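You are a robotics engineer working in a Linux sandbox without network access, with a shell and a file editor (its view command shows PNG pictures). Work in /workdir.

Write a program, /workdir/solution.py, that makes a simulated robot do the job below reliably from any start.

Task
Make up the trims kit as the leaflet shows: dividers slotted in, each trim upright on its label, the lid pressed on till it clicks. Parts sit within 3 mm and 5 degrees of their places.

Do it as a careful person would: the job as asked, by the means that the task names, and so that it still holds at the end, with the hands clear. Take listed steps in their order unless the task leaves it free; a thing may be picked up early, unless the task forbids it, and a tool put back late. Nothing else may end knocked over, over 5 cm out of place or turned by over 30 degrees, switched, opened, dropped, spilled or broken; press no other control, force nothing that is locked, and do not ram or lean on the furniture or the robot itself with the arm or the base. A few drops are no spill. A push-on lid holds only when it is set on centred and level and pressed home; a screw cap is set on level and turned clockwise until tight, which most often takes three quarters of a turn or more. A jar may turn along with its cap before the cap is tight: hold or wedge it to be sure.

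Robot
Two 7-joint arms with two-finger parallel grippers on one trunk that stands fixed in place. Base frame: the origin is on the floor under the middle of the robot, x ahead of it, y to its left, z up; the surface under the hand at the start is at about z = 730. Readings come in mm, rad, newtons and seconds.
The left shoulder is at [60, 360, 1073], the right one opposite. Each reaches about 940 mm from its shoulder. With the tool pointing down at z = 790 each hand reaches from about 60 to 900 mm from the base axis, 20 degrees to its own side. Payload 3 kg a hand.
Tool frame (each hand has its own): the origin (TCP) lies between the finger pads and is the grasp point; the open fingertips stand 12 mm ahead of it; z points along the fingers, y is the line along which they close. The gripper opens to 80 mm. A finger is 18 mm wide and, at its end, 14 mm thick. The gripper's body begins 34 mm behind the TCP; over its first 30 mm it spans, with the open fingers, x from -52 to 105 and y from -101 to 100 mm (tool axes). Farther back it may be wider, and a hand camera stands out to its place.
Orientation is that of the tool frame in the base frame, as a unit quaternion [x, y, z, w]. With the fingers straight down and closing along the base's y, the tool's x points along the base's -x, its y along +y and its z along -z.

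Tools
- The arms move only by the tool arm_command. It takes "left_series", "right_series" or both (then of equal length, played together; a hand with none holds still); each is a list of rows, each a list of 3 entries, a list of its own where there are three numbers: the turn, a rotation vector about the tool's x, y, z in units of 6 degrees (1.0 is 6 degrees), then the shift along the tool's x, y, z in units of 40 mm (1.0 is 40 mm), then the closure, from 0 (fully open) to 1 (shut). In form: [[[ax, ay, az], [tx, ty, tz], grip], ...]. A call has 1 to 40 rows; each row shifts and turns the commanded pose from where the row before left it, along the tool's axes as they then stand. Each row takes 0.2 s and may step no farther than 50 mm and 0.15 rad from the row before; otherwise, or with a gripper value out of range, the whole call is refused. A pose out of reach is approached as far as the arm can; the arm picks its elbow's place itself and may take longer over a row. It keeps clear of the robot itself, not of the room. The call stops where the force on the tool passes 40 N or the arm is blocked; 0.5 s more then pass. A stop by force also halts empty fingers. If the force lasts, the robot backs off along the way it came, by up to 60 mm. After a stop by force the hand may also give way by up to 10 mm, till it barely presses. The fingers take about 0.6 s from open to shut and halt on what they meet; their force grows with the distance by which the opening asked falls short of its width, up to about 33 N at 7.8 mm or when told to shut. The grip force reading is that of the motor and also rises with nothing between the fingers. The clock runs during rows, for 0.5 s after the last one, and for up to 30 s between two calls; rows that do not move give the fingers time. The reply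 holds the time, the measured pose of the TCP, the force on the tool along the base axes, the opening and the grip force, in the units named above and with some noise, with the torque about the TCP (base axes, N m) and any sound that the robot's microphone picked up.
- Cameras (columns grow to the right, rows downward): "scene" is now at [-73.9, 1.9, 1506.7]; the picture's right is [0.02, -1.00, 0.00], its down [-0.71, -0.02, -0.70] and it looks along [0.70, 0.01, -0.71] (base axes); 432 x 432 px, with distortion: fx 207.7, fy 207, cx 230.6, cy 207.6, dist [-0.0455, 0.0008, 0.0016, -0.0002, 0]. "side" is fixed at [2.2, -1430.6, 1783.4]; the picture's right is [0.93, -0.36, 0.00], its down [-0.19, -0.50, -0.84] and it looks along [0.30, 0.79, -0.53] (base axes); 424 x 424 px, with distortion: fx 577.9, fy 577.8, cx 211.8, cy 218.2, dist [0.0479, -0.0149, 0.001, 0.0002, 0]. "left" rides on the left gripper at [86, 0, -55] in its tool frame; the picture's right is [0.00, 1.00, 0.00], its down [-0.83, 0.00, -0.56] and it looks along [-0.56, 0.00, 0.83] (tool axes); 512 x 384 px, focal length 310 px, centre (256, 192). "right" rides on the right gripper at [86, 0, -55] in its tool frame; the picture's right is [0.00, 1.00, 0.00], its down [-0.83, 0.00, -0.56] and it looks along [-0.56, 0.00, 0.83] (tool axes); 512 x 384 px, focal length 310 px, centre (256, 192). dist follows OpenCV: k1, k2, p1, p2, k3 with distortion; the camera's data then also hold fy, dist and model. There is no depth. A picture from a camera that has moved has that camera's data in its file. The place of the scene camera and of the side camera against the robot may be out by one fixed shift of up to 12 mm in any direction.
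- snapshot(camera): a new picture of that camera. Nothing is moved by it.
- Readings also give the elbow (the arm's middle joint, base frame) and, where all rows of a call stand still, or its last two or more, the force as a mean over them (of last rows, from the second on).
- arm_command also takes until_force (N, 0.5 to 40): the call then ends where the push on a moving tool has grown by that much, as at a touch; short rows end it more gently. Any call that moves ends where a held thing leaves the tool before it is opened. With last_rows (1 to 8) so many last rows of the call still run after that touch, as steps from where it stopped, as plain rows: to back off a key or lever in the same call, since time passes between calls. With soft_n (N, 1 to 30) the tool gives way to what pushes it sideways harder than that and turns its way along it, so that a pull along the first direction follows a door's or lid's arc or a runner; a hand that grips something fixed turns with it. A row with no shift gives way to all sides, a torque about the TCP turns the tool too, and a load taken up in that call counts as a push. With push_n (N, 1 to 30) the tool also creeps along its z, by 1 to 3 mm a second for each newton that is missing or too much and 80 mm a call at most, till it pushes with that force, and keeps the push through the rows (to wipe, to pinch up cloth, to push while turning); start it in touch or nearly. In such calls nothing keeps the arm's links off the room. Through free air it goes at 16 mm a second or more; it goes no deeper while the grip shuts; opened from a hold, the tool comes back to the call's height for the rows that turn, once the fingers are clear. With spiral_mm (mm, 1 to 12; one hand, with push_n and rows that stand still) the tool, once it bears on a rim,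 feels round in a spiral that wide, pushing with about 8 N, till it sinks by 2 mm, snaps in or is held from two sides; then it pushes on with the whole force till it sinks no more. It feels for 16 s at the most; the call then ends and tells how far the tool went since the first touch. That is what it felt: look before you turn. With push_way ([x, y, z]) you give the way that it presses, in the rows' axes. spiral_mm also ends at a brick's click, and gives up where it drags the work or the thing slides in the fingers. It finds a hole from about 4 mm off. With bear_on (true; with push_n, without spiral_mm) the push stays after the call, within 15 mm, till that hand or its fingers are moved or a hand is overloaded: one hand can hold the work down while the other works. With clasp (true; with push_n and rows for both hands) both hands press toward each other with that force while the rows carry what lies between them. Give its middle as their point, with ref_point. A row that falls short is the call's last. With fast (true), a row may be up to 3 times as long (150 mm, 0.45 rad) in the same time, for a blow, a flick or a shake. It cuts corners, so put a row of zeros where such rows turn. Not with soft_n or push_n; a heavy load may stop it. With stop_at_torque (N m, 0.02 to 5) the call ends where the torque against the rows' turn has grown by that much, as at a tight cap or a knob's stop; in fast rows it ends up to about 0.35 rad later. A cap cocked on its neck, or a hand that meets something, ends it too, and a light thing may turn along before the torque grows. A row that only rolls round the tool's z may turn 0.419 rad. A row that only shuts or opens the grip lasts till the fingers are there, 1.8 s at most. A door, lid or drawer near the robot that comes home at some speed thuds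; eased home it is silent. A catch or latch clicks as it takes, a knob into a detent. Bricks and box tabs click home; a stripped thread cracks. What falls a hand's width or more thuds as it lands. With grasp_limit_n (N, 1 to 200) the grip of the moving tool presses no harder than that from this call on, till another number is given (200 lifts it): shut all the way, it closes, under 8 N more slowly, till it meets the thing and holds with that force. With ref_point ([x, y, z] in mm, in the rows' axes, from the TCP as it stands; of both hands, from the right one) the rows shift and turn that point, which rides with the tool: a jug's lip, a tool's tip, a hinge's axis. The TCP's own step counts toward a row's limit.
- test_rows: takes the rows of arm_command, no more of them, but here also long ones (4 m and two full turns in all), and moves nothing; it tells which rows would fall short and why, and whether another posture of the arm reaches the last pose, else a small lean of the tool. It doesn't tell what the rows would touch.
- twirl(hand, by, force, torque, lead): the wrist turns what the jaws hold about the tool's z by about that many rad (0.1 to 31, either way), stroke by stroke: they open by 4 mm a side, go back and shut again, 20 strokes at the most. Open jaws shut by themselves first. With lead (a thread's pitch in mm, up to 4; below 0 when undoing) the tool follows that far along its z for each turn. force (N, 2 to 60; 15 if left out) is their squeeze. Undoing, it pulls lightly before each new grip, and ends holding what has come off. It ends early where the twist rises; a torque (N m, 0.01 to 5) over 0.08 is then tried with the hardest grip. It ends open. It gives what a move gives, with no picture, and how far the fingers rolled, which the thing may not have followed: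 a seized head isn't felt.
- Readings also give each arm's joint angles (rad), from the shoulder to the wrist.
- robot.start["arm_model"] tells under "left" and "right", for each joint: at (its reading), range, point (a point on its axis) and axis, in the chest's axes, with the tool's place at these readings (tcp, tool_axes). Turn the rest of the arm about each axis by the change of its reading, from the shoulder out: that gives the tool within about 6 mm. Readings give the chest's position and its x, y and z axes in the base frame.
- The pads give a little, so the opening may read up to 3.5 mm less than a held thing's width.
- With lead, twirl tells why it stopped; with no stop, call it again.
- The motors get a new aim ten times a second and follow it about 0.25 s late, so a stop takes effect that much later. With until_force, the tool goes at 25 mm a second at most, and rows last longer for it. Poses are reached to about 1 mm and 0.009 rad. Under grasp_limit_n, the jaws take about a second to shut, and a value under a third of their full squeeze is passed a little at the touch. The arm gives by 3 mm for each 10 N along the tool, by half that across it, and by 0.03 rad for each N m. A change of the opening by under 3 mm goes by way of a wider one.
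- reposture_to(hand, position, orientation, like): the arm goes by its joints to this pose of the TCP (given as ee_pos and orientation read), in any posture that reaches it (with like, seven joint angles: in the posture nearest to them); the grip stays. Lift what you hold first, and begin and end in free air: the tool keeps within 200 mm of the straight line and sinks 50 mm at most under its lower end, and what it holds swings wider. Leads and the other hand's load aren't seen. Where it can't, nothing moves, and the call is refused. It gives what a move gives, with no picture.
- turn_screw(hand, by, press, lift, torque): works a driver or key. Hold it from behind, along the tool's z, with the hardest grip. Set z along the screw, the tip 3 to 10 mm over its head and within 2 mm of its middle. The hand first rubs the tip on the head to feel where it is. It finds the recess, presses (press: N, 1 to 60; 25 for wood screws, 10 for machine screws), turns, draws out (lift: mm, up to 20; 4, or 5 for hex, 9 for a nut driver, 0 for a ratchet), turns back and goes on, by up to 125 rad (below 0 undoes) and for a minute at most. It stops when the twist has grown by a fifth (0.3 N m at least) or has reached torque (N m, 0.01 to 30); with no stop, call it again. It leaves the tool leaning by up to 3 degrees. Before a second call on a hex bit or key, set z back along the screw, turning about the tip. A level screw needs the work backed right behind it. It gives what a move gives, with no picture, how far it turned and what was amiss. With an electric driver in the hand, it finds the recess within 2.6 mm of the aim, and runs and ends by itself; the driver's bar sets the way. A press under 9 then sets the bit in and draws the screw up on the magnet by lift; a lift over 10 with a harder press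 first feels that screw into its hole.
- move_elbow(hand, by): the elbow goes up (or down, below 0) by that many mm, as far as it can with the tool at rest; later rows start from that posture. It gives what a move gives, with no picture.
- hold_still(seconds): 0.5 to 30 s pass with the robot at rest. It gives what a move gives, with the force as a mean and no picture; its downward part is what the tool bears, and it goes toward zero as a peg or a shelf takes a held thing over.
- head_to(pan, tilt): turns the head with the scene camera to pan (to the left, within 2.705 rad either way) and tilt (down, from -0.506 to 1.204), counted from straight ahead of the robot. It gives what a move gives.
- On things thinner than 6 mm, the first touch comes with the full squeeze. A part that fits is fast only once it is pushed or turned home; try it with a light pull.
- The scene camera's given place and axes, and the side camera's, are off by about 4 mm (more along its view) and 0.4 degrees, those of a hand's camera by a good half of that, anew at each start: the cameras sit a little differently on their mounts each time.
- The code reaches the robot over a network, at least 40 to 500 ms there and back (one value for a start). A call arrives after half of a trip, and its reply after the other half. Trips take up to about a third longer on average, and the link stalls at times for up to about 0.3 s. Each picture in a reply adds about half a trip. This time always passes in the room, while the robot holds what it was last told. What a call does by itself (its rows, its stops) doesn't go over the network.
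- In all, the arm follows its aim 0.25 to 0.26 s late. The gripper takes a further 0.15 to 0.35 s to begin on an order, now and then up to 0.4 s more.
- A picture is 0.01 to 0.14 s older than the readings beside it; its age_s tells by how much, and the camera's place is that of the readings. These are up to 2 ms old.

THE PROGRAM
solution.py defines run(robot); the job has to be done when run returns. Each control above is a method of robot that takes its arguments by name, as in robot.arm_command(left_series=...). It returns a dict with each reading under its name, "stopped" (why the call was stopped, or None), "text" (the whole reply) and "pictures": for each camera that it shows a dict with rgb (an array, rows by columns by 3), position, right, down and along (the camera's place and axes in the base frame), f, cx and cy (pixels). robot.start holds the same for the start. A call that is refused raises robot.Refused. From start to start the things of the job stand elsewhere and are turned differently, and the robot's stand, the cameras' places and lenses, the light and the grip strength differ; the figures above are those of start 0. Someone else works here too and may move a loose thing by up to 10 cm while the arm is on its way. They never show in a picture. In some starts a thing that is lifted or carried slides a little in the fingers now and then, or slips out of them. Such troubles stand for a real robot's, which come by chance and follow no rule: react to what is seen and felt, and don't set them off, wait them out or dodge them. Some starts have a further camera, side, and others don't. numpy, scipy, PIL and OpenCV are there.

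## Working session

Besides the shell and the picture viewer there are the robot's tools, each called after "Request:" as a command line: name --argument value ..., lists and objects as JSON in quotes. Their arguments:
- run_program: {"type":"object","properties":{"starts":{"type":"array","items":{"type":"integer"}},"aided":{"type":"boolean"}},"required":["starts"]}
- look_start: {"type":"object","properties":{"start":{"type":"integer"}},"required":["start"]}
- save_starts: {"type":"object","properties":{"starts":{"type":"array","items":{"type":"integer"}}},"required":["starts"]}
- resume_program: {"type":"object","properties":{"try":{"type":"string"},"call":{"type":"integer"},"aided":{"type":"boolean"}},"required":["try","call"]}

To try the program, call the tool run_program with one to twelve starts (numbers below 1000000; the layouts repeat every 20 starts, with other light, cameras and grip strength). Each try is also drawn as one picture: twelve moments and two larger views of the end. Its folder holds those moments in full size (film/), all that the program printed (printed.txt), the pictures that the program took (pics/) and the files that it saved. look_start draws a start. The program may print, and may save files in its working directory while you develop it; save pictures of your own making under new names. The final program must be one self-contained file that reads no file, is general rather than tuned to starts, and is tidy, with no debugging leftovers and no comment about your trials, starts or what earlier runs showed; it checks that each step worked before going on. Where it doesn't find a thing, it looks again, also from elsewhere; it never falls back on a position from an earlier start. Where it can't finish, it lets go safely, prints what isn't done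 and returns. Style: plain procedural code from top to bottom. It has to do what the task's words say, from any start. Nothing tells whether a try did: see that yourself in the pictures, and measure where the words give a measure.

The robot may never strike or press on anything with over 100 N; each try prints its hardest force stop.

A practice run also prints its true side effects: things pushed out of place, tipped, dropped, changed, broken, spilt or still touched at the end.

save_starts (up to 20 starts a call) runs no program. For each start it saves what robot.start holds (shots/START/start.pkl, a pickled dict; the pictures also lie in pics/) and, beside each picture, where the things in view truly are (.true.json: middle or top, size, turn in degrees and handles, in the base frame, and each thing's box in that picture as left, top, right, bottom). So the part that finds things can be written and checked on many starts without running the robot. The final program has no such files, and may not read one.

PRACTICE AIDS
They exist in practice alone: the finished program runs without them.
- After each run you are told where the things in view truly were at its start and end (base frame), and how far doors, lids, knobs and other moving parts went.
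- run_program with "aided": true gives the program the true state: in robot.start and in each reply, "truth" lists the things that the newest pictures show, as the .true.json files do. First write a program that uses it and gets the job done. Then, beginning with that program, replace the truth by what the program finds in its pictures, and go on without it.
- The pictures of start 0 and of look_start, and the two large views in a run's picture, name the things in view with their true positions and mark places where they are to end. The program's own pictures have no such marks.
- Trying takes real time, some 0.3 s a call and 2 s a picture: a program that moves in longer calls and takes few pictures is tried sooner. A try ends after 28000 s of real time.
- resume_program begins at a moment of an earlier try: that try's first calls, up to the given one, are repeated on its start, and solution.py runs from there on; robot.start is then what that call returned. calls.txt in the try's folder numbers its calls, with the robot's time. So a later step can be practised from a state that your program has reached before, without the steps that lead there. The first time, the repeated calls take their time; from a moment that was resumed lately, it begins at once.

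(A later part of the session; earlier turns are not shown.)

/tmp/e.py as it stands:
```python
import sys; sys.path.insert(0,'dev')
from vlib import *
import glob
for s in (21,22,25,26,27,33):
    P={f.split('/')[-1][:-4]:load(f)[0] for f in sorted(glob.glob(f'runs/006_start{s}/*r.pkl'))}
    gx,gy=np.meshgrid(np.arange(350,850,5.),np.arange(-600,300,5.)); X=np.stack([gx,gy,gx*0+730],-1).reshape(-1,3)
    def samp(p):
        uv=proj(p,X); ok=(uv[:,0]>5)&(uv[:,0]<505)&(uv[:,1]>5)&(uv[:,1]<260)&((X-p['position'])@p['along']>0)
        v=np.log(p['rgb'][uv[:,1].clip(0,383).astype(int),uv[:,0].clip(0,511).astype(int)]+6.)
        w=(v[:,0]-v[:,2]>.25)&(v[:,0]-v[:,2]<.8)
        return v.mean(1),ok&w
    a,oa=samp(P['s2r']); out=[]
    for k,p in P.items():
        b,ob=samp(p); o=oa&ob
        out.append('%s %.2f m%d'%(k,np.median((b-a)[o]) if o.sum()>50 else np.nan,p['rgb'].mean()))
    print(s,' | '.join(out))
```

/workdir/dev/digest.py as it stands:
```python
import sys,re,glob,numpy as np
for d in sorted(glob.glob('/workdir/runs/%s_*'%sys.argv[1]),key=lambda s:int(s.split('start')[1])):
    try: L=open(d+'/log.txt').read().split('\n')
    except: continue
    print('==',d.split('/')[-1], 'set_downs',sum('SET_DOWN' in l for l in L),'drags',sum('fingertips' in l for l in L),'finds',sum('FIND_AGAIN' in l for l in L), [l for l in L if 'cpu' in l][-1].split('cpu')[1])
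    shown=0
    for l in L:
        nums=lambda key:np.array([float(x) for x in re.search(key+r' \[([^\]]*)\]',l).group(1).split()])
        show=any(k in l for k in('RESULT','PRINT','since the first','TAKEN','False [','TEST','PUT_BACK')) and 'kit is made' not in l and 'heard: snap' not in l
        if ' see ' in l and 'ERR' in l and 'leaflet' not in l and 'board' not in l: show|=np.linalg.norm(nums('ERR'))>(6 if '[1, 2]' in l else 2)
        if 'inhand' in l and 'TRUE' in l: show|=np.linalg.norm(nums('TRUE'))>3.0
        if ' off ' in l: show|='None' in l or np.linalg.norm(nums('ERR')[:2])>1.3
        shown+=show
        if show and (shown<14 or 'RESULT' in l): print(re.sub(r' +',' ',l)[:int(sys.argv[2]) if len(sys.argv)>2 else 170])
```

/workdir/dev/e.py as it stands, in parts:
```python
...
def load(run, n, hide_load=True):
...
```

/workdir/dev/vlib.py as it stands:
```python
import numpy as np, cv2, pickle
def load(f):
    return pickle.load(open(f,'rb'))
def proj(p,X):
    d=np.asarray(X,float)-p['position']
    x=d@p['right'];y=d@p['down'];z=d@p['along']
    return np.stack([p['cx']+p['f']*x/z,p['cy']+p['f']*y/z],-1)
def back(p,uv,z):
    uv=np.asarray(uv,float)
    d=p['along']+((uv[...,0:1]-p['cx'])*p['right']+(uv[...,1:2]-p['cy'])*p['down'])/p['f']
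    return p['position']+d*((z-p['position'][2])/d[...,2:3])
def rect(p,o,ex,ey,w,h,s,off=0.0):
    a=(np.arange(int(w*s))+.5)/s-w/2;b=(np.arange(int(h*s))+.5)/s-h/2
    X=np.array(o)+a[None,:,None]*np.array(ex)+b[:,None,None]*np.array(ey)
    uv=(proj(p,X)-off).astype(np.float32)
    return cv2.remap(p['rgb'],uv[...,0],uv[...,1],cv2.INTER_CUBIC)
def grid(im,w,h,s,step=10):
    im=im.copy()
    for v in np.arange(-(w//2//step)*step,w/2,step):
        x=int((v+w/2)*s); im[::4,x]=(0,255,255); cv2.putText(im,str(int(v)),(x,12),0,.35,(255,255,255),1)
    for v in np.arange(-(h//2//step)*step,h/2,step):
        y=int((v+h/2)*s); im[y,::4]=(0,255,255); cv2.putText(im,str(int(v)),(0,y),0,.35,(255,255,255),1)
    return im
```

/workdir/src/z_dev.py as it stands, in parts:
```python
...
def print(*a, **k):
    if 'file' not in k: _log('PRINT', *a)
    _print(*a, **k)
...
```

Request:
run_program --starts '[48,49,50,51,52,54,55,56]' --aided true

```text
start 48: the program ran to its end; ended at 737 s after 435 calls; force stops 0; side effects: none; picture: runs/028_start48/film.png
truly, at the start (base frame, mm): trims case middle [638.0, -134.0, 756.0], turned -94.0 degrees; long divider middle [558.0, -455.0, 758.0], turned -90.0 degrees; short divider middle [591.0, -395.0, 758.0], turned -90.0 degrees; short divider middle [621.0, -515.0, 758.0], turned -90.0 degrees; short divider middle [651.0, -395.0, 758.0], turned -90.0 degrees; small white spool middle [450.0, -36.0, 749.0], turned -66.0 degrees; small red spool middle [548.0, 128.0, 757.0], turned 157.0 degrees; small blue spool middle [749.0, 116.0, 757.0], turned -76.0 degrees; needle tube middle [737.0, 355.0, 749.0], turned -150.0 degrees; elastic roll middle [428.0, 327.0, 745.0], turned 52.0 degrees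; size label roll middle [785.0, -196.0, 745.0], turned -34.0 degrees; orange button pot middle [771.0, 178.0, 756.0], turned 65.0 degrees; press stud tin middle [479.0, -127.0, 744.0], turned -55.0 degrees; trims case lid middle [751.0, -455.0, 752.0], turned -90.0 degrees; small pink spool middle [562.0, 206.0, 757.0], turned -90.0 degrees; purple button pot middle [637.0, 273.0, 756.0], turned -90.0 degrees
truly, at the end (base frame, mm): trims case middle [632.0, -136.0, 756.0], turned -95.0 degrees; long divider middle [632.0, -135.0, 756.0], turned -95.0 degrees; short divider middle [637.0, -75.0, 756.0], turned -5.0 degrees; short divider middle [632.0, -135.0, 756.0], turned -5.0 degrees; short divider middle [626.0, -196.0, 756.0], turned 175.0 degrees; small white spool middle [671.0, -48.0, 755.0], turned -110.0 degrees; small red spool middle [667.0, -109.0, 755.0], turned 114.0 degrees; small blue spool middle [661.0, -169.0, 755.0], turned -119.0 degrees; needle tube middle [658.0, -230.0, 755.0], turned 150.0 degrees; elastic roll middle [605.0, -41.0, 751.0], turned 43.0 degrees; size label roll middle [600.0, -103.0, 751.0], turned -19.0 degrees; orange button pot middle [595.0, -165.0, 754.0], turned 70.0 degrees; press stud tin middle [591.0, -225.0, 750.0], turned -85.0 degrees; trims case lid middle [632.0, -136.0, 789.0], turned -95.0 degrees; trims kit parts board middle [683.0, -455.0, 740.0], turned -90.0 degrees; purple button pot middle [637.0, 273.0, 756.0], turned -90.0 degrees
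the short divider caught on the case; trying again
The kit is made up and the lid has clicked on.

start 49: the program ran to its end; ended at 569 s after 347 calls; force stops 0; side effects: none; picture: runs/028_start49/film.png
truly, at the start (base frame, mm): trims case middle [604.0, 42.0, 756.0], turned 166.0 degrees; long divider middle [608.0, -255.0, 758.0], turned -90.0 degrees; short divider middle [641.0, -195.0, 758.0], turned -90.0 degrees; short divider middle [671.0, -315.0, 758.0], turned -90.0 degrees; short divider middle [701.0, -195.0, 758.0], turned -90.0 degrees; small white spool middle [519.0, 183.0, 749.0], turned -47.0 degrees; small red spool middle [734.0, 176.0, 749.0], turned 164.0 degrees; small blue spool middle [771.0, 247.0, 757.0], turned -147.0 degrees; needle tube middle [828.0, 333.0, 757.0], turned -12.0 degrees; elastic roll middle [674.0, 431.0, 753.0], turned -179.0 degrees; size label roll middle [792.0, 467.0, 753.0], turned 63.0 degrees; orange button pot middle [488.0, 557.0, 748.0], turned 85.0 degrees; press stud tin middle [591.0, 209.0, 744.0], turned -54.0 degrees; trims case lid middle [855.0, -305.0, 750.0], turned 83.0 degrees; small pink spool middle [628.0, 409.0, 757.0], turned -90.0 degrees; purple button pot middle [703.0, 477.0, 756.0], turned -90.0 degrees
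truly, at the end (base frame, mm): trims case middle [600.0, 36.0, 756.0], turned 166.0 degrees; long divider middle [600.0, 36.0, 756.0], turned -14.0 degrees; short divider middle [541.0, 51.0, 756.0], turned -104.0 degrees; short divider middle [600.0, 36.0, 756.0], turned -104.0 degrees; short divider middle [659.0, 21.0, 756.0], turned -104.0 degrees; small white spool middle [682.0, -19.0, 755.0], turned -41.0 degrees; small red spool middle [622.0, -3.0, 755.0], turned 171.0 degrees; small blue spool middle [563.0, 11.0, 755.0], turned -140.0 degrees; needle tube middle [503.0, 26.0, 755.0], turned -20.0 degrees; elastic roll middle [697.0, 47.0, 751.0], turned 112.0 degrees; size label roll middle [638.0, 62.0, 751.0], turned 54.0 degrees; orange button pot middle [579.0, 75.0, 754.0], turned 62.0 degrees; press stud tin middle [519.0, 91.0, 750.0], turned -48.0 degrees; trims case lid middle [600.0, 36.0, 789.0], turned 166.0 degrees; small pink spool middle [628.0, 409.0, 757.0], turned -90.0 degrees; blue jersey middle [491.0, -740.0, 752.0]
The kit is made up and the lid has clicked on.

start 50: the program ran to its end; ended at 604 s after 345 calls; force stops 0; side effects: none; picture: runs/028_start50/film.png
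truly, at the start (base frame, mm): trims case middle [531.0, 1.0, 756.0], turned -19.0 degrees; long divider middle [558.0, -305.0, 758.0], turned -90.0 degrees; short divider middle [591.0, -245.0, 758.0], turned -90.0 degrees; short divider middle [621.0, -365.0, 758.0], turned -90.0 degrees; short divider middle [651.0, -245.0, 758.0], turned -90.0 degrees; small white spool middle [580.0, 512.0, 749.0], turned -173.0 degrees; small red spool middle [779.0, 395.0, 757.0], turned -101.0 degrees; small blue spool middle [785.0, 327.0, 757.0], turned -16.0 degrees; needle tube middle [471.0, 402.0, 749.0], turned 39.0 degrees; elastic roll middle [749.0, 267.0, 753.0], turned 113.0 degrees; size label roll middle [715.0, -87.0, 745.0], turned 164.0 degrees; orange button pot middle [417.0, 235.0, 748.0], turned 89.0 degrees; press stud tin middle [592.0, 239.0, 752.0], turned -122.0 degrees; trims case lid middle [794.0, -429.0, 749.0], turned -107.0 degrees; small pink spool middle [578.0, 359.0, 757.0], turned -90.0 degrees; purple button pot middle [653.0, 427.0, 756.0], turned -90.0 degrees
truly, at the end (base frame, mm): trims case middle [526.0, 0.0, 756.0], turned -19.0 degrees; long divider middle [527.0, 0.0, 756.0], turned -19.0 degrees; short divider middle [469.0, 20.0, 756.0], turned -109.0 degrees; short divider middle [527.0, 0.0, 756.0], turned -109.0 degrees; short divider middle [585.0, -19.0, 756.0], turned -109.0 degrees; small white spool middle [451.0, 62.0, 755.0], turned 159.0 degrees; small red spool middle [508.0, 42.0, 755.0], turned -114.0 degrees; small blue spool middle [566.0, 22.0, 755.0], turned -14.0 degrees; needle tube middle [625.0, 2.0, 755.0], turned 11.0 degrees; elastic roll middle [429.0, -2.0, 751.0], turned 99.0 degrees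; size label roll middle [487.0, -23.0, 751.0], turned -134.0 degrees; orange button pot middle [544.0, -42.0, 754.0], turned 90.0 degrees; press stud tin middle [601.0, -62.0, 750.0], turned -120.0 degrees; trims case lid middle [526.0, 0.0, 789.0], turned -19.0 degrees; small pink spool middle [578.0, 359.0, 757.0], turned -90.0 degrees; purple button pot middle [653.0, 427.0, 756.0], turned -90.0 degrees
The kit is made up and the lid has clicked on.

start 51: the program ran to its end; ended at 644 s after 381 calls; force stops 0; side effects: none; picture: runs/028_start51/film.png
truly, at the start (base frame, mm): trims case middle [489.0, -190.0, 756.0], turned -22.0 degrees; long divider middle [558.0, -505.0, 758.0], turned -90.0 degrees; short divider middle [591.0, -445.0, 758.0], turned -90.0 degrees; short divider middle [621.0, -565.0, 758.0], turned -90.0 degrees; short divider middle [651.0, -445.0, 758.0], turned -90.0 degrees; small white spool middle [517.0, 306.0, 749.0], turned 8.0 degrees; small red spool middle [620.0, 304.0, 749.0], turned -118.0 degrees; small blue spool middle [470.0, 40.0, 749.0], turned 118.0 degrees; needle tube middle [612.0, 99.0, 757.0], turned 32.0 degrees; elastic roll middle [814.0, 180.0, 753.0], turned -78.0 degrees; size label roll middle [463.0, -37.0, 745.0], turned 102.0 degrees; orange button pot middle [779.0, -155.0, 748.0], turned -12.0 degrees; press stud tin middle [780.0, 49.0, 752.0], turned -85.0 degrees; trims case lid middle [751.0, -505.0, 752.0], turned -90.0 degrees; small pink spool middle [578.0, 159.0, 757.0], turned -90.0 degrees; purple button pot middle [653.0, 227.0, 756.0], turned -90.0 degrees
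truly, at the end (base frame, mm): trims case middle [485.0, -196.0, 756.0], turned -22.0 degrees; long divider middle [485.0, -195.0, 756.0], turned -22.0 degrees; short divider middle [485.0, -196.0, 756.0], turned -112.0 degrees; short divider middle [429.0, -173.0, 756.0], turned -112.0 degrees; short divider middle [542.0, -218.0, 756.0], turned -111.0 degrees; small white spool middle [412.0, -131.0, 755.0], turned 8.0 degrees; small red spool middle [470.0, -154.0, 755.0], turned -135.0 degrees; small blue spool middle [526.0, -176.0, 755.0], turned 45.0 degrees; needle tube middle [582.0, -198.0, 755.0], turned -40.0 degrees; elastic roll middle [388.0, -193.0, 751.0], turned -95.0 degrees; size label roll middle [445.0, -216.0, 751.0], turned 45.0 degrees; orange button pot middle [502.0, -238.0, 754.0], turned -23.0 degrees; press stud tin middle [557.0, -261.0, 750.0], turned -127.0 degrees; trims case lid middle [485.0, -196.0, 789.0], turned -22.0 degrees; trims kit parts board middle [683.0, -505.0, 740.0], turned -90.0 degrees; purple button pot middle [653.0, 227.0, 756.0], turned -90.0 degrees
The kit is made up and the lid has clicked on.

start 52: the program ran to its end; ended at 741 s after 423 calls; force stops 0; side effects: none; picture: runs/028_start52/film.png
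truly, at the start (base frame, mm): trims case middle [714.0, -157.0, 756.0], turned 79.0 degrees; long divider middle [608.0, -455.0, 758.0], turned -90.0 degrees; short divider middle [641.0, -395.0, 758.0], turned -90.0 degrees; short divider middle [671.0, -515.0, 758.0], turned -90.0 degrees; short divider middle [701.0, -395.0, 758.0], turned -90.0 degrees; small white spool middle [468.0, 194.0, 749.0], turned 76.0 degrees; small red spool middle [519.0, 82.0, 749.0], turned -18.0 degrees; small blue spool middle [705.0, 122.0, 757.0], turned -46.0 degrees; needle tube middle [594.0, -45.0, 749.0], turned -177.0 degrees; elastic roll middle [840.0, -4.0, 745.0], turned -83.0 degrees; size label roll middle [459.0, 53.0, 745.0], turned -141.0 degrees; orange button pot middle [570.0, 356.0, 748.0], turned 4.0 degrees; press stud tin middle [863.0, 208.0, 752.0], turned 128.0 degrees; trims case lid middle [801.0, -455.0, 752.0], turned -90.0 degrees; small pink spool middle [628.0, 209.0, 757.0], turned -90.0 degrees; purple button pot middle [703.0, 277.0, 756.0], turned -90.0 degrees
truly, at the end (base frame, mm): trims case middle [710.0, -159.0, 756.0], turned 80.0 degrees; long divider middle [709.0, -158.0, 756.0], turned -100.0 degrees; short divider middle [721.0, -99.0, 756.0], turned -10.0 degrees; short divider middle [699.0, -219.0, 756.0], turned -10.0 degrees; short divider middle [710.0, -159.0, 756.0], turned -10.0 degrees; small white spool middle [660.0, -244.0, 755.0], turned 26.0 degrees; small red spool middle [671.0, -183.0, 755.0], turned -53.0 degrees; small blue spool middle [682.0, -123.0, 755.0], turned -46.0 degrees; needle tube middle [693.0, -63.0, 755.0], turned 148.0 degrees; elastic roll middle [727.0, -255.0, 751.0], turned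 -132.0 degrees; size label roll middle [738.0, -194.0, 751.0], turned 170.0 degrees; orange button pot middle [749.0, -134.0, 754.0], turned -45.0 degrees; press stud tin middle [759.0, -77.0, 750.0], turned 108.0 degrees; trims case lid middle [710.0, -159.0, 789.0], turned -100.0 degrees; trims kit parts board middle [733.0, -455.0, 740.0], turned -90.0 degrees; purple button pot middle [703.0, 277.0, 756.0], turned -90.0 degrees
the short divider caught on the case; trying again
The kit is made up and the lid has clicked on.

start 54: the program ran to its end; ended at 249 s after 133 calls; force stops 0; side effects: none; picture: runs/028_start54/film.png
truly, at the start (base frame, mm): trims case middle [724.0, 82.0, 756.0], turned 37.0 degrees; long divider middle [612.0, -295.0, 758.0], turned -90.0 degrees; short divider middle [646.0, -235.0, 758.0], turned -90.0 degrees; short divider middle [675.0, -355.0, 758.0], turned -90.0 degrees; short divider middle [706.0, -236.0, 758.0], turned -90.0 degrees; small white spool middle [877.0, 304.0, 757.0], turned 137.0 degrees; small red spool middle [521.0, 204.0, 749.0], turned -125.0 degrees; small blue spool middle [807.0, 362.0, 757.0], turned -55.0 degrees; needle tube middle [590.0, 572.0, 749.0], turned -3.0 degrees; elastic roll middle [453.0, 259.0, 745.0], turned -11.0 degrees; size label roll middle [497.0, 33.0, 745.0], turned -41.0 degrees; orange button pot middle [398.0, 298.0, 748.0], turned 91.0 degrees; press stud tin middle [716.0, 312.0, 752.0], turned -14.0 degrees; trims case lid middle [805.0, -297.0, 752.0], turned -90.0 degrees; small pink spool middle [628.0, 409.0, 757.0], turned -90.0 degrees; purple button pot middle [703.0, 477.0, 756.0], turned -90.0 degrees
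truly, at the end (base frame, mm): trims case middle [655.0, 23.0, 756.0], turned 37.0 degrees; long divider middle [698.0, 63.0, 786.0], turned -143.0 degrees; short divider middle [646.0, -235.0, 758.0], turned -90.0 degrees; short divider middle [675.0, -355.0, 758.0], turned -90.0 degrees; short divider middle [706.0, -236.0, 758.0], turned -90.0 degrees; small white spool middle [877.0, 304.0, 757.0], turned 137.0 degrees; small red spool middle [521.0, 204.0, 749.0], turned -125.0 degrees; small blue spool middle [807.0, 362.0, 757.0], turned -55.0 degrees; needle tube middle [590.0, 572.0, 749.0], turned -3.0 degrees; elastic roll middle [453.0, 259.0, 745.0], turned -11.0 degrees; size label roll middle [497.0, 33.0, 745.0], turned -41.0 degrees; orange button pot middle [398.0, 298.0, 748.0], turned 91.0 degrees; press stud tin middle [716.0, 312.0, 752.0], turned -14.0 degrees; trims case lid middle [805.0, -297.0, 752.0], turned -90.0 degrees; small pink spool middle [628.0, 409.0, 757.0], turned -90.0 degrees; blue jersey middle [492.0, -740.0, 752.0]
Not done: the long divider is not right down in its slot; the short divider is not in place; the short divider is not in place; the short divider is not in place; the needle tube is not in place; the blue spool is not in place; the red spool is not in place; the white spool is not in place; the press stud tin is not in place; the orange button pot is not in place; the size label roll is not in place; the elastic roll is not in place; the lid is not in place

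start 55: the program ran to its end; ended at 724 s after 378 calls; force stops 0; side effects: none; picture: runs/028_start55/film.png
truly, at the start (base frame, mm): trims case middle [458.0, -80.0, 756.0], turned 22.0 degrees; long divider middle [558.0, -355.0, 758.0], turned -90.0 degrees; short divider middle [591.0, -295.0, 758.0], turned -90.0 degrees; short divider middle [621.0, -415.0, 758.0], turned -90.0 degrees; short divider middle [651.0, -295.0, 758.0], turned -90.0 degrees; small white spool middle [471.0, 232.0, 749.0], turned 25.0 degrees; small red spool middle [565.0, 223.0, 757.0], turned 145.0 degrees; small blue spool middle [795.0, -19.0, 749.0], turned 134.0 degrees; needle tube middle [666.0, -122.0, 749.0], turned 95.0 degrees; elastic roll middle [519.0, 152.0, 745.0], turned 97.0 degrees; size label roll middle [785.0, 75.0, 745.0], turned -62.0 degrees; orange button pot middle [773.0, -81.0, 748.0], turned -18.0 degrees; press stud tin middle [726.0, -173.0, 744.0], turned -2.0 degrees; trims case lid middle [775.0, -413.0, 752.0], turned 100.0 degrees; trims kit parts board middle [683.0, -355.0, 740.0], turned -90.0 degrees; small pink spool middle [578.0, 309.0, 757.0], turned -90.0 degrees
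truly, at the end (base frame, mm): trims case middle [456.0, -83.0, 756.0], turned 22.0 degrees; long divider middle [455.0, -83.0, 756.0], turned -158.0 degrees; short divider middle [455.0, -83.0, 756.0], turned -68.0 degrees; short divider middle [398.0, -106.0, 756.0], turned -68.0 degrees; short divider middle [512.0, -60.0, 756.0], turned -68.0 degrees; small white spool middle [359.0, -86.0, 755.0], turned -17.0 degrees; small red spool middle [415.0, -63.0, 755.0], turned 86.0 degrees; small blue spool middle [471.0, -40.0, 755.0], turned 75.0 degrees; needle tube middle [528.0, -16.0, 755.0], turned 81.0 degrees; elastic roll middle [383.0, -148.0, 751.0], turned 54.0 degrees; size label roll middle [439.0, -125.0, 751.0], turned -151.0 degrees; orange button pot middle [496.0, -103.0, 754.0], turned -17.0 degrees; press stud tin middle [553.0, -80.0, 750.0], turned 0.0 degrees; trims case lid middle [456.0, -83.0, 789.0], turned 22.0 degrees; small pink spool middle [578.0, 309.0, 757.0], turned -90.0 degrees; purple button pot middle [653.0, 377.0, 756.0], turned -90.0 degrees
The kit is made up and the lid has clicked on.

start 56: the program ran to its end; ended at 670 s after 374 calls; force stops 0; side effects: none; picture: runs/028_start56/film.png
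truly, at the start (base frame, mm): trims case middle [486.0, -6.0, 756.0], turned 160.0 degrees; long divider middle [558.0, -305.0, 758.0], turned -90.0 degrees; short divider middle [591.0, -245.0, 758.0], turned -90.0 degrees; short divider middle [621.0, -365.0, 758.0], turned -90.0 degrees; short divider middle [651.0, -245.0, 758.0], turned -90.0 degrees; small white spool middle [428.0, 496.0, 749.0], turned -86.0 degrees; small red spool middle [663.0, 236.0, 757.0], turned 111.0 degrees; small blue spool middle [466.0, 303.0, 749.0], turned -22.0 degrees; needle tube middle [804.0, 379.0, 757.0], turned -123.0 degrees; elastic roll middle [444.0, 203.0, 745.0], turned -68.0 degrees; size label roll middle [835.0, 275.0, 751.0], turned -107.0 degrees; orange button pot middle [724.0, 210.0, 756.0], turned 179.0 degrees; press stud tin middle [744.0, -65.0, 744.0], turned 58.0 degrees; trims case lid middle [751.0, -305.0, 752.0], turned -90.0 degrees; small pink spool middle [578.0, 359.0, 757.0], turned -90.0 degrees; trims kit parts board middle [683.0, -305.0, 740.0], turned -90.0 degrees
truly, at the end (base frame, mm): trims case middle [483.0, -10.0, 756.0], turned 160.0 degrees; long divider middle [483.0, -10.0, 756.0], turned -20.0 degrees; short divider middle [540.0, -31.0, 756.0], turned -110.0 degrees; short divider middle [483.0, -10.0, 756.0], turned -110.0 degrees; short divider middle [425.0, 11.0, 756.0], turned -110.0 degrees; small white spool middle [559.0, -73.0, 755.0], turned -115.0 degrees; small red spool middle [502.0, -51.0, 755.0], turned 120.0 degrees; small blue spool middle [443.0, -30.0, 755.0], turned -21.0 degrees; needle tube middle [385.0, -10.0, 755.0], turned -156.0 degrees; elastic roll middle [581.0, -8.0, 751.0], turned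 -67.0 degrees; size label roll middle [523.0, 13.0, 751.0], turned -78.0 degrees; orange button pot middle [466.0, 31.0, 754.0], turned 165.0 degrees; press stud tin middle [409.0, 53.0, 750.0], turned 118.0 degrees; trims case lid middle [483.0, -10.0, 789.0], turned -20.0 degrees; small pink spool middle [578.0, 359.0, 757.0], turned -90.0 degrees; purple button pot middle [653.0, 427.0, 756.0], turned -90.0 degrees
The kit is made up and the lid has clicked on.
```

```bash
cd /workdir; python3 dev/digest.py 028 190; sed -n '/SLOT_DIV/,$p' runs/028_start54/log.txt | cut -c1-220
```

```text
== 028_start48 set_downs 2 drags 2 finds 0  119 wall 955
 227 PRINT the short divider caught on the case; trying again
 690 off press stud tin [61] None ERR [-0.4 0.7 0. ] tilt 0 yaw -85.0
 690 off elastic roll [61] [15. -8.5 0. ] ERR [14.4 -9. 0. ] tilt 0 yaw 43.0
 737 RESULT OK [(2.3, 0, 'white spool'), (2.2, 0, 'blue spool'), (1.6, 0, 'orange button pot')] tilt 0
== 028_start49 set_downs 0 drags 0 finds 0  103 wall 798
 93 see long divider [19] True [ 608. -315.9 758. ] tilt 0 yaw 90.0 ['e0.91 t0.64 s0.37', 'e0.91 t0.64 s0.37'] ERR [ -0. -60.9 0. ] tilt 0 yaw -90.0
 407 off press stud tin [43] [ 0.8 -0.3 0. ] ERR [ 1.1 -0.8 0. ] tilt 0 yaw -48.0
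 516 off white spool [53] [-9.6 20.6 0. ] ERR [-10.5 20.4 0. ] tilt 0 yaw -41.0
 569 RESULT OK [(1.4, 0, 'red spool'), (1.3, 0, 'white spool'), (1.3, 0, 'orange button pot')] tilt 0
== 028_start50 set_downs 0 drags 0 finds 0  101 wall 810
 604 RESULT OK [(1.6, 0, 'short divider'), (1.4, 0, 'needle tube'), (1.3, 0, 'size label roll')] tilt 0
== 028_start51 set_downs 1 drags 2 finds 0  117 wall 875
 425 inhand 42 [ 0.4 -0. 6.6] pitch 10.0 SEEN [ 1.4 0.2 -2.2] -2.5 m1.24 TAKEN gap 32.9 TRUE [ 0.4 0.3 -0.5] tilt 0
 486 off press stud tin [47] [ 0.6 -0.3 0. ] ERR [1.3 0.3 0. ] tilt 0 yaw -127.0
 643 RESULT OK [(1.3, 0, 'orange button pot'), (1.1, 0, 'red spool'), (1.0, 0, 'needle tube')] tilt 0
== 028_start52 set_downs 3 drags 1 finds 0  123 wall 992
 226 PRINT the short divider caught on the case; trying again
 695 off needle tube [63] None ERR [-0.7 0.3 0.5] tilt 0 yaw 148.0
 695 off press stud tin [63] [-0.1 -0.8 0. ] ERR [-0.3 1.3 0. ] tilt 0 yaw 107.0
 741 RESULT OK [(2.2, 0, 'press stud tin'), (1.4, 0, 'long divider'), (1.2, 0, 'size label roll')] tilt 0
== 028_start54 set_downs 0 drags 6 finds 1  67 wall 377
 58 see short divider [1, 2] True [ 611.8 -353.4 758. ] tilt 0 yaw 89.4 ['e0.51 t0.45 s1.12', 'e0.28 t0.63 s2.52 x'] ERR [-63.2 1.6 0. ] tilt 0 yaw -90.0
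 133 see long divider [21, 22] True [ 613.1 -233.4 758. ] tilt 0 yaw -90.3 ['e0.46 t0.29 s1.98'] ERR [ 1.1 61.6 0. ] tilt 0 yaw -90.0
 144 see long divider [34] True [ 611.9 -356.1 758. ] tilt 0 yaw -90.4 ['e0.99 t0.57 s0.36', 'e0.84 t0.62 s0.29'] ERR [ -0.1 -61.1 0. ] tilt 0 yaw -90.0
 146 see long divider [35] True [ 611.8 -355.8 758. ] tilt 0 yaw -90.4 ['e0.90 t0.51 s0.50'] ERR [ -0.2 -60.8 0. ] tilt 0 yaw -90.0
 159 inhand 36 TRUE [-61.3 -0.3 -0. ] tilt 0
 169 REPLY ['the right tool went since the first touch: [-3.9, 4.7, -0.3]']
 249 RESULT BAD [(480.9, 0, 'needle tube'), (442.2, 0, 'white spool'), (413.9, 0, 'orange button pot')] tilt 15
 249 PRINT Not done: the long divider is not right down in its slot; the short divider is not in place; the short divider is not in place; the short divider is not in place; the needle tube 
== 028_start55 set_downs 1 drags 1 finds 0  113 wall 917
 673 off needle tube [56] [ -4.5 -23.2 0. ] ERR [ -5.2 -24.4 0.5] tilt 0 yaw 81.0
 724 RESULT OK [(1.9, 0, 'size label roll'), (1.6, 0, 'short divider'), (1.6, 0, 'elastic roll')] tilt 0
== 028_start56 set_downs 1 drags 0 finds 0  105 wall 851
 619 off needle tube [56] [-0.1 0.8 0. ] ERR [-1.3 0.2 0.5] tilt 0 yaw -156.0
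 619 off press stud tin [56] None ERR [-1.4 -0.9 0. ] tilt 0 yaw 118.0
 649 inhand 59 TRUE [0.1 0.2 5.6] tilt 0
 670 RESULT OK [(2.3, 0, 'red spool'), (1.7, 0, 'size label roll'), (1.7, 0, 'elastic roll')] tilt 0
   58  SLOT_DIVIDER long divider cpu 59 wall 251
   58   SLIDE_CASE cpu 59 wall 251
   58    plan 24 ('right', array([659.3, 117.8, 789. ]), 'lean 0 gap 18 cost 9', False)
   95    see case [19] True [724.   82.2 756. ] tilt 0 yaw 37.2 ['e0.94 t0.58 s0.53'] ERR [-0.   0.2  0. ] tilt 0 yaw 37.0
   95    plan 24 ('right', array([659.2, 117.9, 789. ]), 'lean 0 gap 18 cost 9', False)
  108    see case [20] True [655.   22.4 756. ] tilt 0 yaw 37.4 ['e0.91 t0.60 s0.53'] ERR [0.  0.4 0. ] tilt 0 yaw 37.0
  108   FIND_AGAIN right long divider cpu 60 wall 290
  133    see long divider [21, 22] True [ 613.1 -233.4  758. ] tilt 0 yaw -90.3 ['e0.46 t0.29 s1.98'] ERR [ 1.1 61.6  0. ] tilt 0 yaw -90.0
  133   plan 4 ('right', array([ 613.1, -233.4,  773. ]), 'lean 0 gap 17 cost 1', False)
  142   see long divider [33] True [ 612.6 -294.9  758. ] tilt 0 yaw -90.4 ['e0.98 t0.53 s0.35', 'e0.71 t0.42 s0.50'] ERR [0.6 0.1 0. ] tilt 0 yaw -90.0
  142   plan 4 ('right', array([ 612.6, -294.9,  773. ]), 'lean 0 gap 17 cost 1', False)
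  144   see long divider [34] True [ 611.9 -356.1  758. ] tilt 0 yaw -90.4 ['e0.99 t0.57 s0.36', 'e0.84 t0.62 s0.29'] ERR [ -0.1 -61.1   0. ] tilt 0 yaw -90.0
  144   plan 4 ('right', array([ 611.9, -356.1,  773. ]), 'lean 0 gap 17 cost 1', False)
  146   see long divider [35] True [ 611.8 -355.8  758. ] tilt 0 yaw -90.4 ['e0.90 t0.51 s0.50'] ERR [ -0.2 -60.8   0. ] tilt 0 yaw -90.0
  146   plan 4 ('right', array([ 611.8, -355.8,  773. ]), 'lean 0 gap 17 cost 1', False)
  155   held long divider  2.5 [-0.8 -0.  15.6] pitch 0.1
  159   inhand 36 TRUE [-61.3  -0.3  -0. ] tilt 0
  159   see case [36] True [654.7  22.3 756. ] tilt 0 yaw 37.5 ['e0.94 t0.58 s0.47'] ERR [-0.3  0.3  0. ] tilt 0 yaw 37.0
  167   stop right [651.9, 20.4, 784.8] [0.4, -0.4, 0.2] gap 2.5
  169   FEEL_FOR_SEAT cpu 67 wall 377
  169    REPLY ['the right tool went since the first touch: [-3.9, 4.7, -0.3]']
  186   let go [648.2  25.2 784.5] gap 2.5 -> 12.0
  190   see case [37] True [654.7  22.5 756. ] tilt 0 yaw 37.6 ['e0.78 t0.44 s0.47'] ERR [-0.3  0.5  0. ] tilt 0 yaw 37.0
  195   stop right [718.1, 70.9, 827.8] [0.3, -0.2, 1.4] gap 0.2
  197   stop right [719.2, 69.9, 827.3] [-2.8, -1.2, 4.0] gap 0.2
  198   fingertips [717.   70.5 776. ] 814.8
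  208   fingertips [592.4 -25.4 776. ] 767.6
  210   see case [38] True [655.   22.5 756. ] tilt 0 yaw 37.4 ['e0.64 t0.43 s0.48'] ERR [-0.  -0.5  0. ] tilt 0 yaw 37.0
  212   stop right [718.3, 70.5, 827.7] [1.6, 0.8, 1.1] gap 0.2
  214   stop right [719.1, 70.5, 827.2] [-3.8, -3.3, 4.9] gap 0.2
  216   fingertips [717.4  70.3 776. ] 814.7
  225   fingertips [592.5 -25.3 776. ] 767.7
  227   see case [39] True [655.   22.8 756. ] tilt 0 yaw 37.6 ['e0.64 t0.42 s0.49'] ERR [ 0.  -0.2  0. ] tilt 0 yaw 37.0
  230   stop right [717.0, 71.0, 827.3] [1.0, 0.2, 1.7] gap 0.2
  231   stop right [718.0, 70.9, 827.3] [-1.5, -1.5, 4.6] gap 0.2
  233   fingertips [717.4  70.8 776. ] 814.8
  243   fingertips [592.7 -25.1 776. ] 767.6
  249  RESULT BAD [(480.9, 0, 'needle tube'), (442.2, 0, 'white spool'), (413.9, 0, 'orange button pot')] tilt 15
  249  PRINT Not done: the long divider is not right down in its slot; the short divider is not in place; the short divider is not in place; the short divider is not in place; the needle tube is not in place; the blue sp
```

```bash
cd /workdir && cat > dev/track.py <<'E'
import sys,glob,pickle,numpy as np
np.set_printoptions(suppress=True,precision=0)
run,name=sys.argv[1:3]; last=None
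for f in sorted(glob.glob(f'/workdir/runs/{run}/v*.pkl')):
    d=pickle.load(open(f,'rb'))
    t=[t for t in d['truth'] if name in t['name']]
    if not t: continue
    p=np.array(t[0]['centre'])
    if last is None or np.linalg.norm(p-last[1])>2.5: print(run,name,'last same',last and last[0],'->',f[-7:-4],p,'tilt',t[0]['tilt'],'yaw',t[0]['yaw'],'tool',d['tool'][0],d['load'] and d['load'][1])
    last=f[-7:-4],p
E
python3 dev/track.py 028_start49 'white spool'; python3 dev/track.py 028_start48 'elastic'; python3 dev/track.py 028_start55 'needle';  python3 dev/track.py 026_start40 'stud tin'; python3 dev/track.py 026_start43 'elastic'; sed -n '/PLACE_TRIM elastic/,/PRESS_LID/p' runs/028_start49/log.txt | cut -c1-160
```

```text
028_start49 white spool last same None -> 001 [519. 183. 749.] tilt 0 yaw -47.0 tool [420. 160. 985.] None
028_start49 white spool last same 038 -> 039 [680. -20. 813.] tilt 0 yaw -41.0 tool [680. -20. 834.] white spool
028_start49 white spool last same 039 -> 040 [681. -20. 755.] tilt 0 yaw -41.0 tool [680. -20. 832.] None
028_start48 elastic last same None -> 001 [428. 327. 745.] tilt 0 yaw 52.0 tool [419. 158. 986.] None
028_start48 elastic last same 058 -> 059 [604. -43. 810.] tilt 1 yaw 43.0 tool [604. -43. 830.] elastic roll
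028_start48 elastic last same 059 -> 060 [605. -41. 751.] tilt 0 yaw 43.0 tool [605. -42. 831.] None
028_start55 needle last same None -> 001 [ 666. -122.  749.] tilt 0 yaw 95.0 tool [419. 160. 985.] None
028_start55 needle last same 027 -> 028 [528. -16. 814.] tilt 1 yaw 81.0 tool [527. -17. 832.] needle tube
028_start55 needle last same 028 -> 029 [529. -17. 755.] tilt 0 yaw 80.0 tool [528. -19. 830.] None
026_start40 stud tin last same None -> 001 [465. 183. 744.] tilt 0 yaw -36.0 tool [420. 160. 987.] None
026_start40 stud tin last same 046 -> 047 [614. -68. 808.] tilt 0 yaw -24.0 tool [614. -69. 828.] press stud tin
026_start40 stud tin last same 047 -> 048 [615. -68. 750.] tilt 0 yaw -24.0 tool [613. -70. 833.] None
026_start43 elastic last same None -> 001 [897. 250. 745.] tilt 0 yaw -47.0 tool [420. 158. 985.] None
026_start43 elastic last same 061 -> 062 [897. 250. 796.] tilt 0 yaw -46.0 tool [894. 250. 808.] elastic roll
026_start43 elastic last same 062 -> 063 [549.  63. 806.] tilt 0 yaw -46.0 tool [546.  63. 818.] elastic roll
026_start43 elastic last same 063 -> 064 [551.  59. 745.] tilt 0 yaw -46.0 tool [551.  59. 822.] None
026_start43 elastic last same 064 -> 065 [769. -69. 809.] tilt 0 yaw -76.0 tool [769. -69. 831.] elastic roll
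026_start43 elastic last same 065 -> 066 [768. -69. 751.] tilt 0 yaw -75.0 tool [768. -70. 832.] None
  481  PLACE_TRIM elastic roll cpu 97 wall 744
  481   plan 2496 ('left', array([674.1, 430.6, 774. ]), 'lean 0 gap 52 cost 0', True)
  487   see elastic roll [50] True [674.2 431.3 753. ] tilt 0 yaw -125.4 ['e1.05 t0.61 s0.68', 'e1.07 t0.62 s0.68'] ERR [0.2 0.3 0. ] tilt 0 yaw -179.0
  487   plan 2496 ('left', array([674.2, 431.3, 774. ]), 'lean 0 gap 52 cost 0', True)
  497   held elastic roll  32.0 [-0.3 -0.  20.5] pitch -0.0
  501   inhand 51 [-0.3 -0.  20.5] pitch -0.0 SEEN [-0.4  0.1 -0.3] 0.6 m1.20  gap 32.0 TRUE [-0.5  0.7 -0.5] tilt 1
  501   see case [51] True [599.9  36.  756. ] tilt 0 yaw 165.9 ['e0.66 t0.48 s0.33'] ERR [-1.1  0.   0. ] tilt 0 yaw 166.0
  510   let go [696.9  46.6 777. ] gap 32.0 -> 36.2
  513   see case [52] True [600.1  36.  756. ] tilt 0 yaw 165.9 ['e0.59 t0.48 s0.40'] ERR [-0.9 -0.   0. ] tilt 0 yaw 166.0
  513   off elastic roll [52] [0.3 0.3 0. ] ERR [ 0.5 -0.4  0. ] tilt 0 yaw 112.0
  513  CHECK_TRIMS case cpu 101 wall 788
  516   see case [53] True [600.4  35.9 756. ] tilt 0 yaw 165.9 ['e0.87 t0.51 s0.77'] ERR [-0.6 -0.1  0. ] tilt 0 yaw 166.0
  516   off needle tube [53] [-0.4 -0.2  0. ] ERR [-0.2 -0.8  0.5] tilt 0 yaw -20.0
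  516   off blue spool [53] [ 1. -0.  0.] ERR [-0.5 -0.5  0. ] tilt 0 yaw -140.0
  516   off red spool [53] [0.4 1.  0. ] ERR [ 0.1 -0.3  0. ] tilt 0 yaw 171.0
  516   off white spool [53] [-9.6 20.6  0. ] ERR [-10.5  20.4   0. ] tilt 0 yaw -41.0
  516   off press stud tin [53] [-0.1 -0.3  0. ] ERR [-0.5 -0.3  0. ] tilt 0 yaw -48.0
  516   off orange button pot [53] [ 0.5 -1.3  0. ] ERR [-0.5 -0.2  0. ] tilt 0 yaw 62.0
  516   off size label roll [53] [0.2 1.  0. ] ERR [0.4 0.3 0. ] tilt 0 yaw 54.0
  516   off elastic roll [53] [-0.2  0.4  0. ] ERR [ 0.3 -0.2  0. ] tilt 0 yaw 112.0
  520   see case [54] True [600.3  36.1 756. ] tilt 0 yaw 165.8 ['e0.78 t0.50 s0.44'] ERR [-0.7  0.1  0. ] tilt 0 yaw 166.0
  520   off white spool [54] [ 1.2 -0.1  0. ] ERR [ 0.1 -0.3  0. ] tilt 0 yaw -41.0
  520  PRESS_LID_ON lid cpu 103 wall 798
```

```bash
cd /workdir && python3 dev/e.py 028_start54 33 34 35 4 && cp v/m1.png v/m2.png && python3 dev/e.py 028_start49 19 53 && grep -n "see" runs/028_start54/log.txt | head -20 | cut -c1-180
```

```text
1:   20  see case [1, 2] True [723.2  80.7 756. ] tilt 0 yaw 37.1 ['e0.53 t0.58 s2.94', 'e0.26 t0.19 s3.06 x'] ERR [-0.8 -1.3  0. ] tilt 0 yaw 37.0
2:   20  see leaflet [1, 2] True [998.9  55.9 844. ] tilt 28 yaw -0.0 ['e0.70 t0.26 s1.85', 'e0.43 t0.24 s1.73'] ERR [ 15.9  -4.1 -19. ] tilt 0 yaw -90.0
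4:   58  see leaflet [1, 2] True [996.9  60.7 844. ] tilt 28 yaw 0.2 ['e0.84 t0.26 s1.69', 'e0.80 t0.27 s1.89'] ERR [ 13.9   0.7 -19. ] tilt 0 yaw -90.0
5:   58  see lid [1, 2] True [ 804.9 -296.6  752. ] tilt 0 yaw -90.2 ['e0.70 t0.79 s2.20', 'e0.70 t0.79 s2.20'] ERR [-0.1  0.4  0. ] tilt 0 yaw -90.0
6:   58  see long divider [1, 2] False None  ['e0.31 t0.56 s1.75 x', 'e0.15 t0.42 s2.41 x'] 
7:   58  see short divider [1, 2] True [ 705.6 -235.9  758. ] tilt 0 yaw -90.6 ['e0.59 t0.39 s2.26', 'e0.28 t0.63 s2.52 x'] ERR [-0.4  0.1  0. ] tilt 0 yaw -90.0
8:   58  see short divider [1, 2] True [ 611.8 -353.4  758. ] tilt 0 yaw 89.4 ['e0.51 t0.45 s1.12', 'e0.28 t0.63 s2.52 x'] ERR [-63.2   1.6   0. ] tilt 0 yaw -90.0
9:   58  see short divider [1, 2] False None  ['e0.28 t0.63 s2.52 x', 'e0.30 t0.54 s1.86 x'] 
10:   58  see board [1, 2] True [733.2 375.1 734. ] tilt 0 yaw 0.0 ['e1.07 t0.90 s3.18', 'e0.92 t0.76 s2.86'] ERR [0.2 0.1 0. ] tilt 0 yaw -90.0
11:   58  see board [1, 2] True [ 737.7 -295.8  734. ] tilt 0 yaw -0.4 ['e0.92 t0.76 s2.86', 'e0.33 t0.75 s2.30 x'] ERR [ 0.7  0.2 -6. ] tilt 0 yaw -90.0
12:   58  see red spool [1, 2] True [520.8 204.4 749. ] tilt 0 yaw -147.4 ['e0.90 t0.63 s2.36', 'e0.93 t0.64 s2.36'] ERR [-0.2  0.4  0. ] tilt 0 yaw -125.0
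13:   58  see size label roll [1, 2] True [496.9  33.  745. ] tilt 0 yaw -26.8 ['e0.98 t0.70 s2.02', 'e1.00 t0.69 s2.01'] ERR [-0.1 -0.   0. ] tilt 0 yaw -41.0
14:   58  see orange button pot [1, 2] True [397.1 297.5 748. ] tilt 0 yaw -37.3 ['e0.67 t0.67 s1.67', 'e0.71 t0.77 s1.67'] ERR [-0.9 -0.5  0. ] tilt 0 yaw 91.0
15:   58  see blue spool [1, 2] True [807.5 362.4 757. ] tilt 0 yaw -5.5 ['e0.91 t0.74 s1.96', 'e0.95 t0.74 s1.96'] ERR [0.5 0.4 0. ] tilt 0 yaw -55.0
16:   58  see needle tube [1, 2] True [589.9 572.  749.5] tilt 0 yaw -37.1 ['e0.74 t0.57 s1.64', 'e0.72 t0.59 s1.55'] ERR [-0.1  0.   0.5] tilt 0 yaw -3.0
17:   58  see pink spool [1, 2] True [628.2 409.  757. ] tilt 0 yaw 3.6 ['e0.91 t0.71 s2.11', 'e0.95 t0.72 s2.10'] ERR [0.2 0.  0. ] tilt 0 yaw -90.0
18:   58  see purple button pot [1, 2] True [702.9 477.1 756. ] tilt 0 yaw 111.8 ['e0.81 t0.73 s2.79', 'e0.82 t0.73 s2.80'] ERR [-0.1  0.1  0. ] tilt 0 yaw -90.0
19:   58  see white spool [1, 2] True [877.3 304.3 757. ] tilt 0 yaw 49.0 ['e0.88 t0.53 s2.11', 'e0.91 t0.53 s2.10'] ERR [0.3 0.3 0. ] tilt 0 yaw 137.0
20:   58  see press stud tin [1, 2] True [716.1 312.1 752. ] tilt 0 yaw 75.8 ['e0.85 t0.74 s4.13', 'e0.89 t0.73 s4.09'] ERR [0.1 0.1 0. ] tilt 0 yaw -14.0
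21:   58  see elastic roll [1, 2] True [453.2 258.4 745. ] tilt 0 yaw 115.0 ['e0.97 t0.56 s1.91', 'e1.07 t0.57 s1.89'] ERR [ 0.2 -0.6  0. ] tilt 0 yaw -11.0
```

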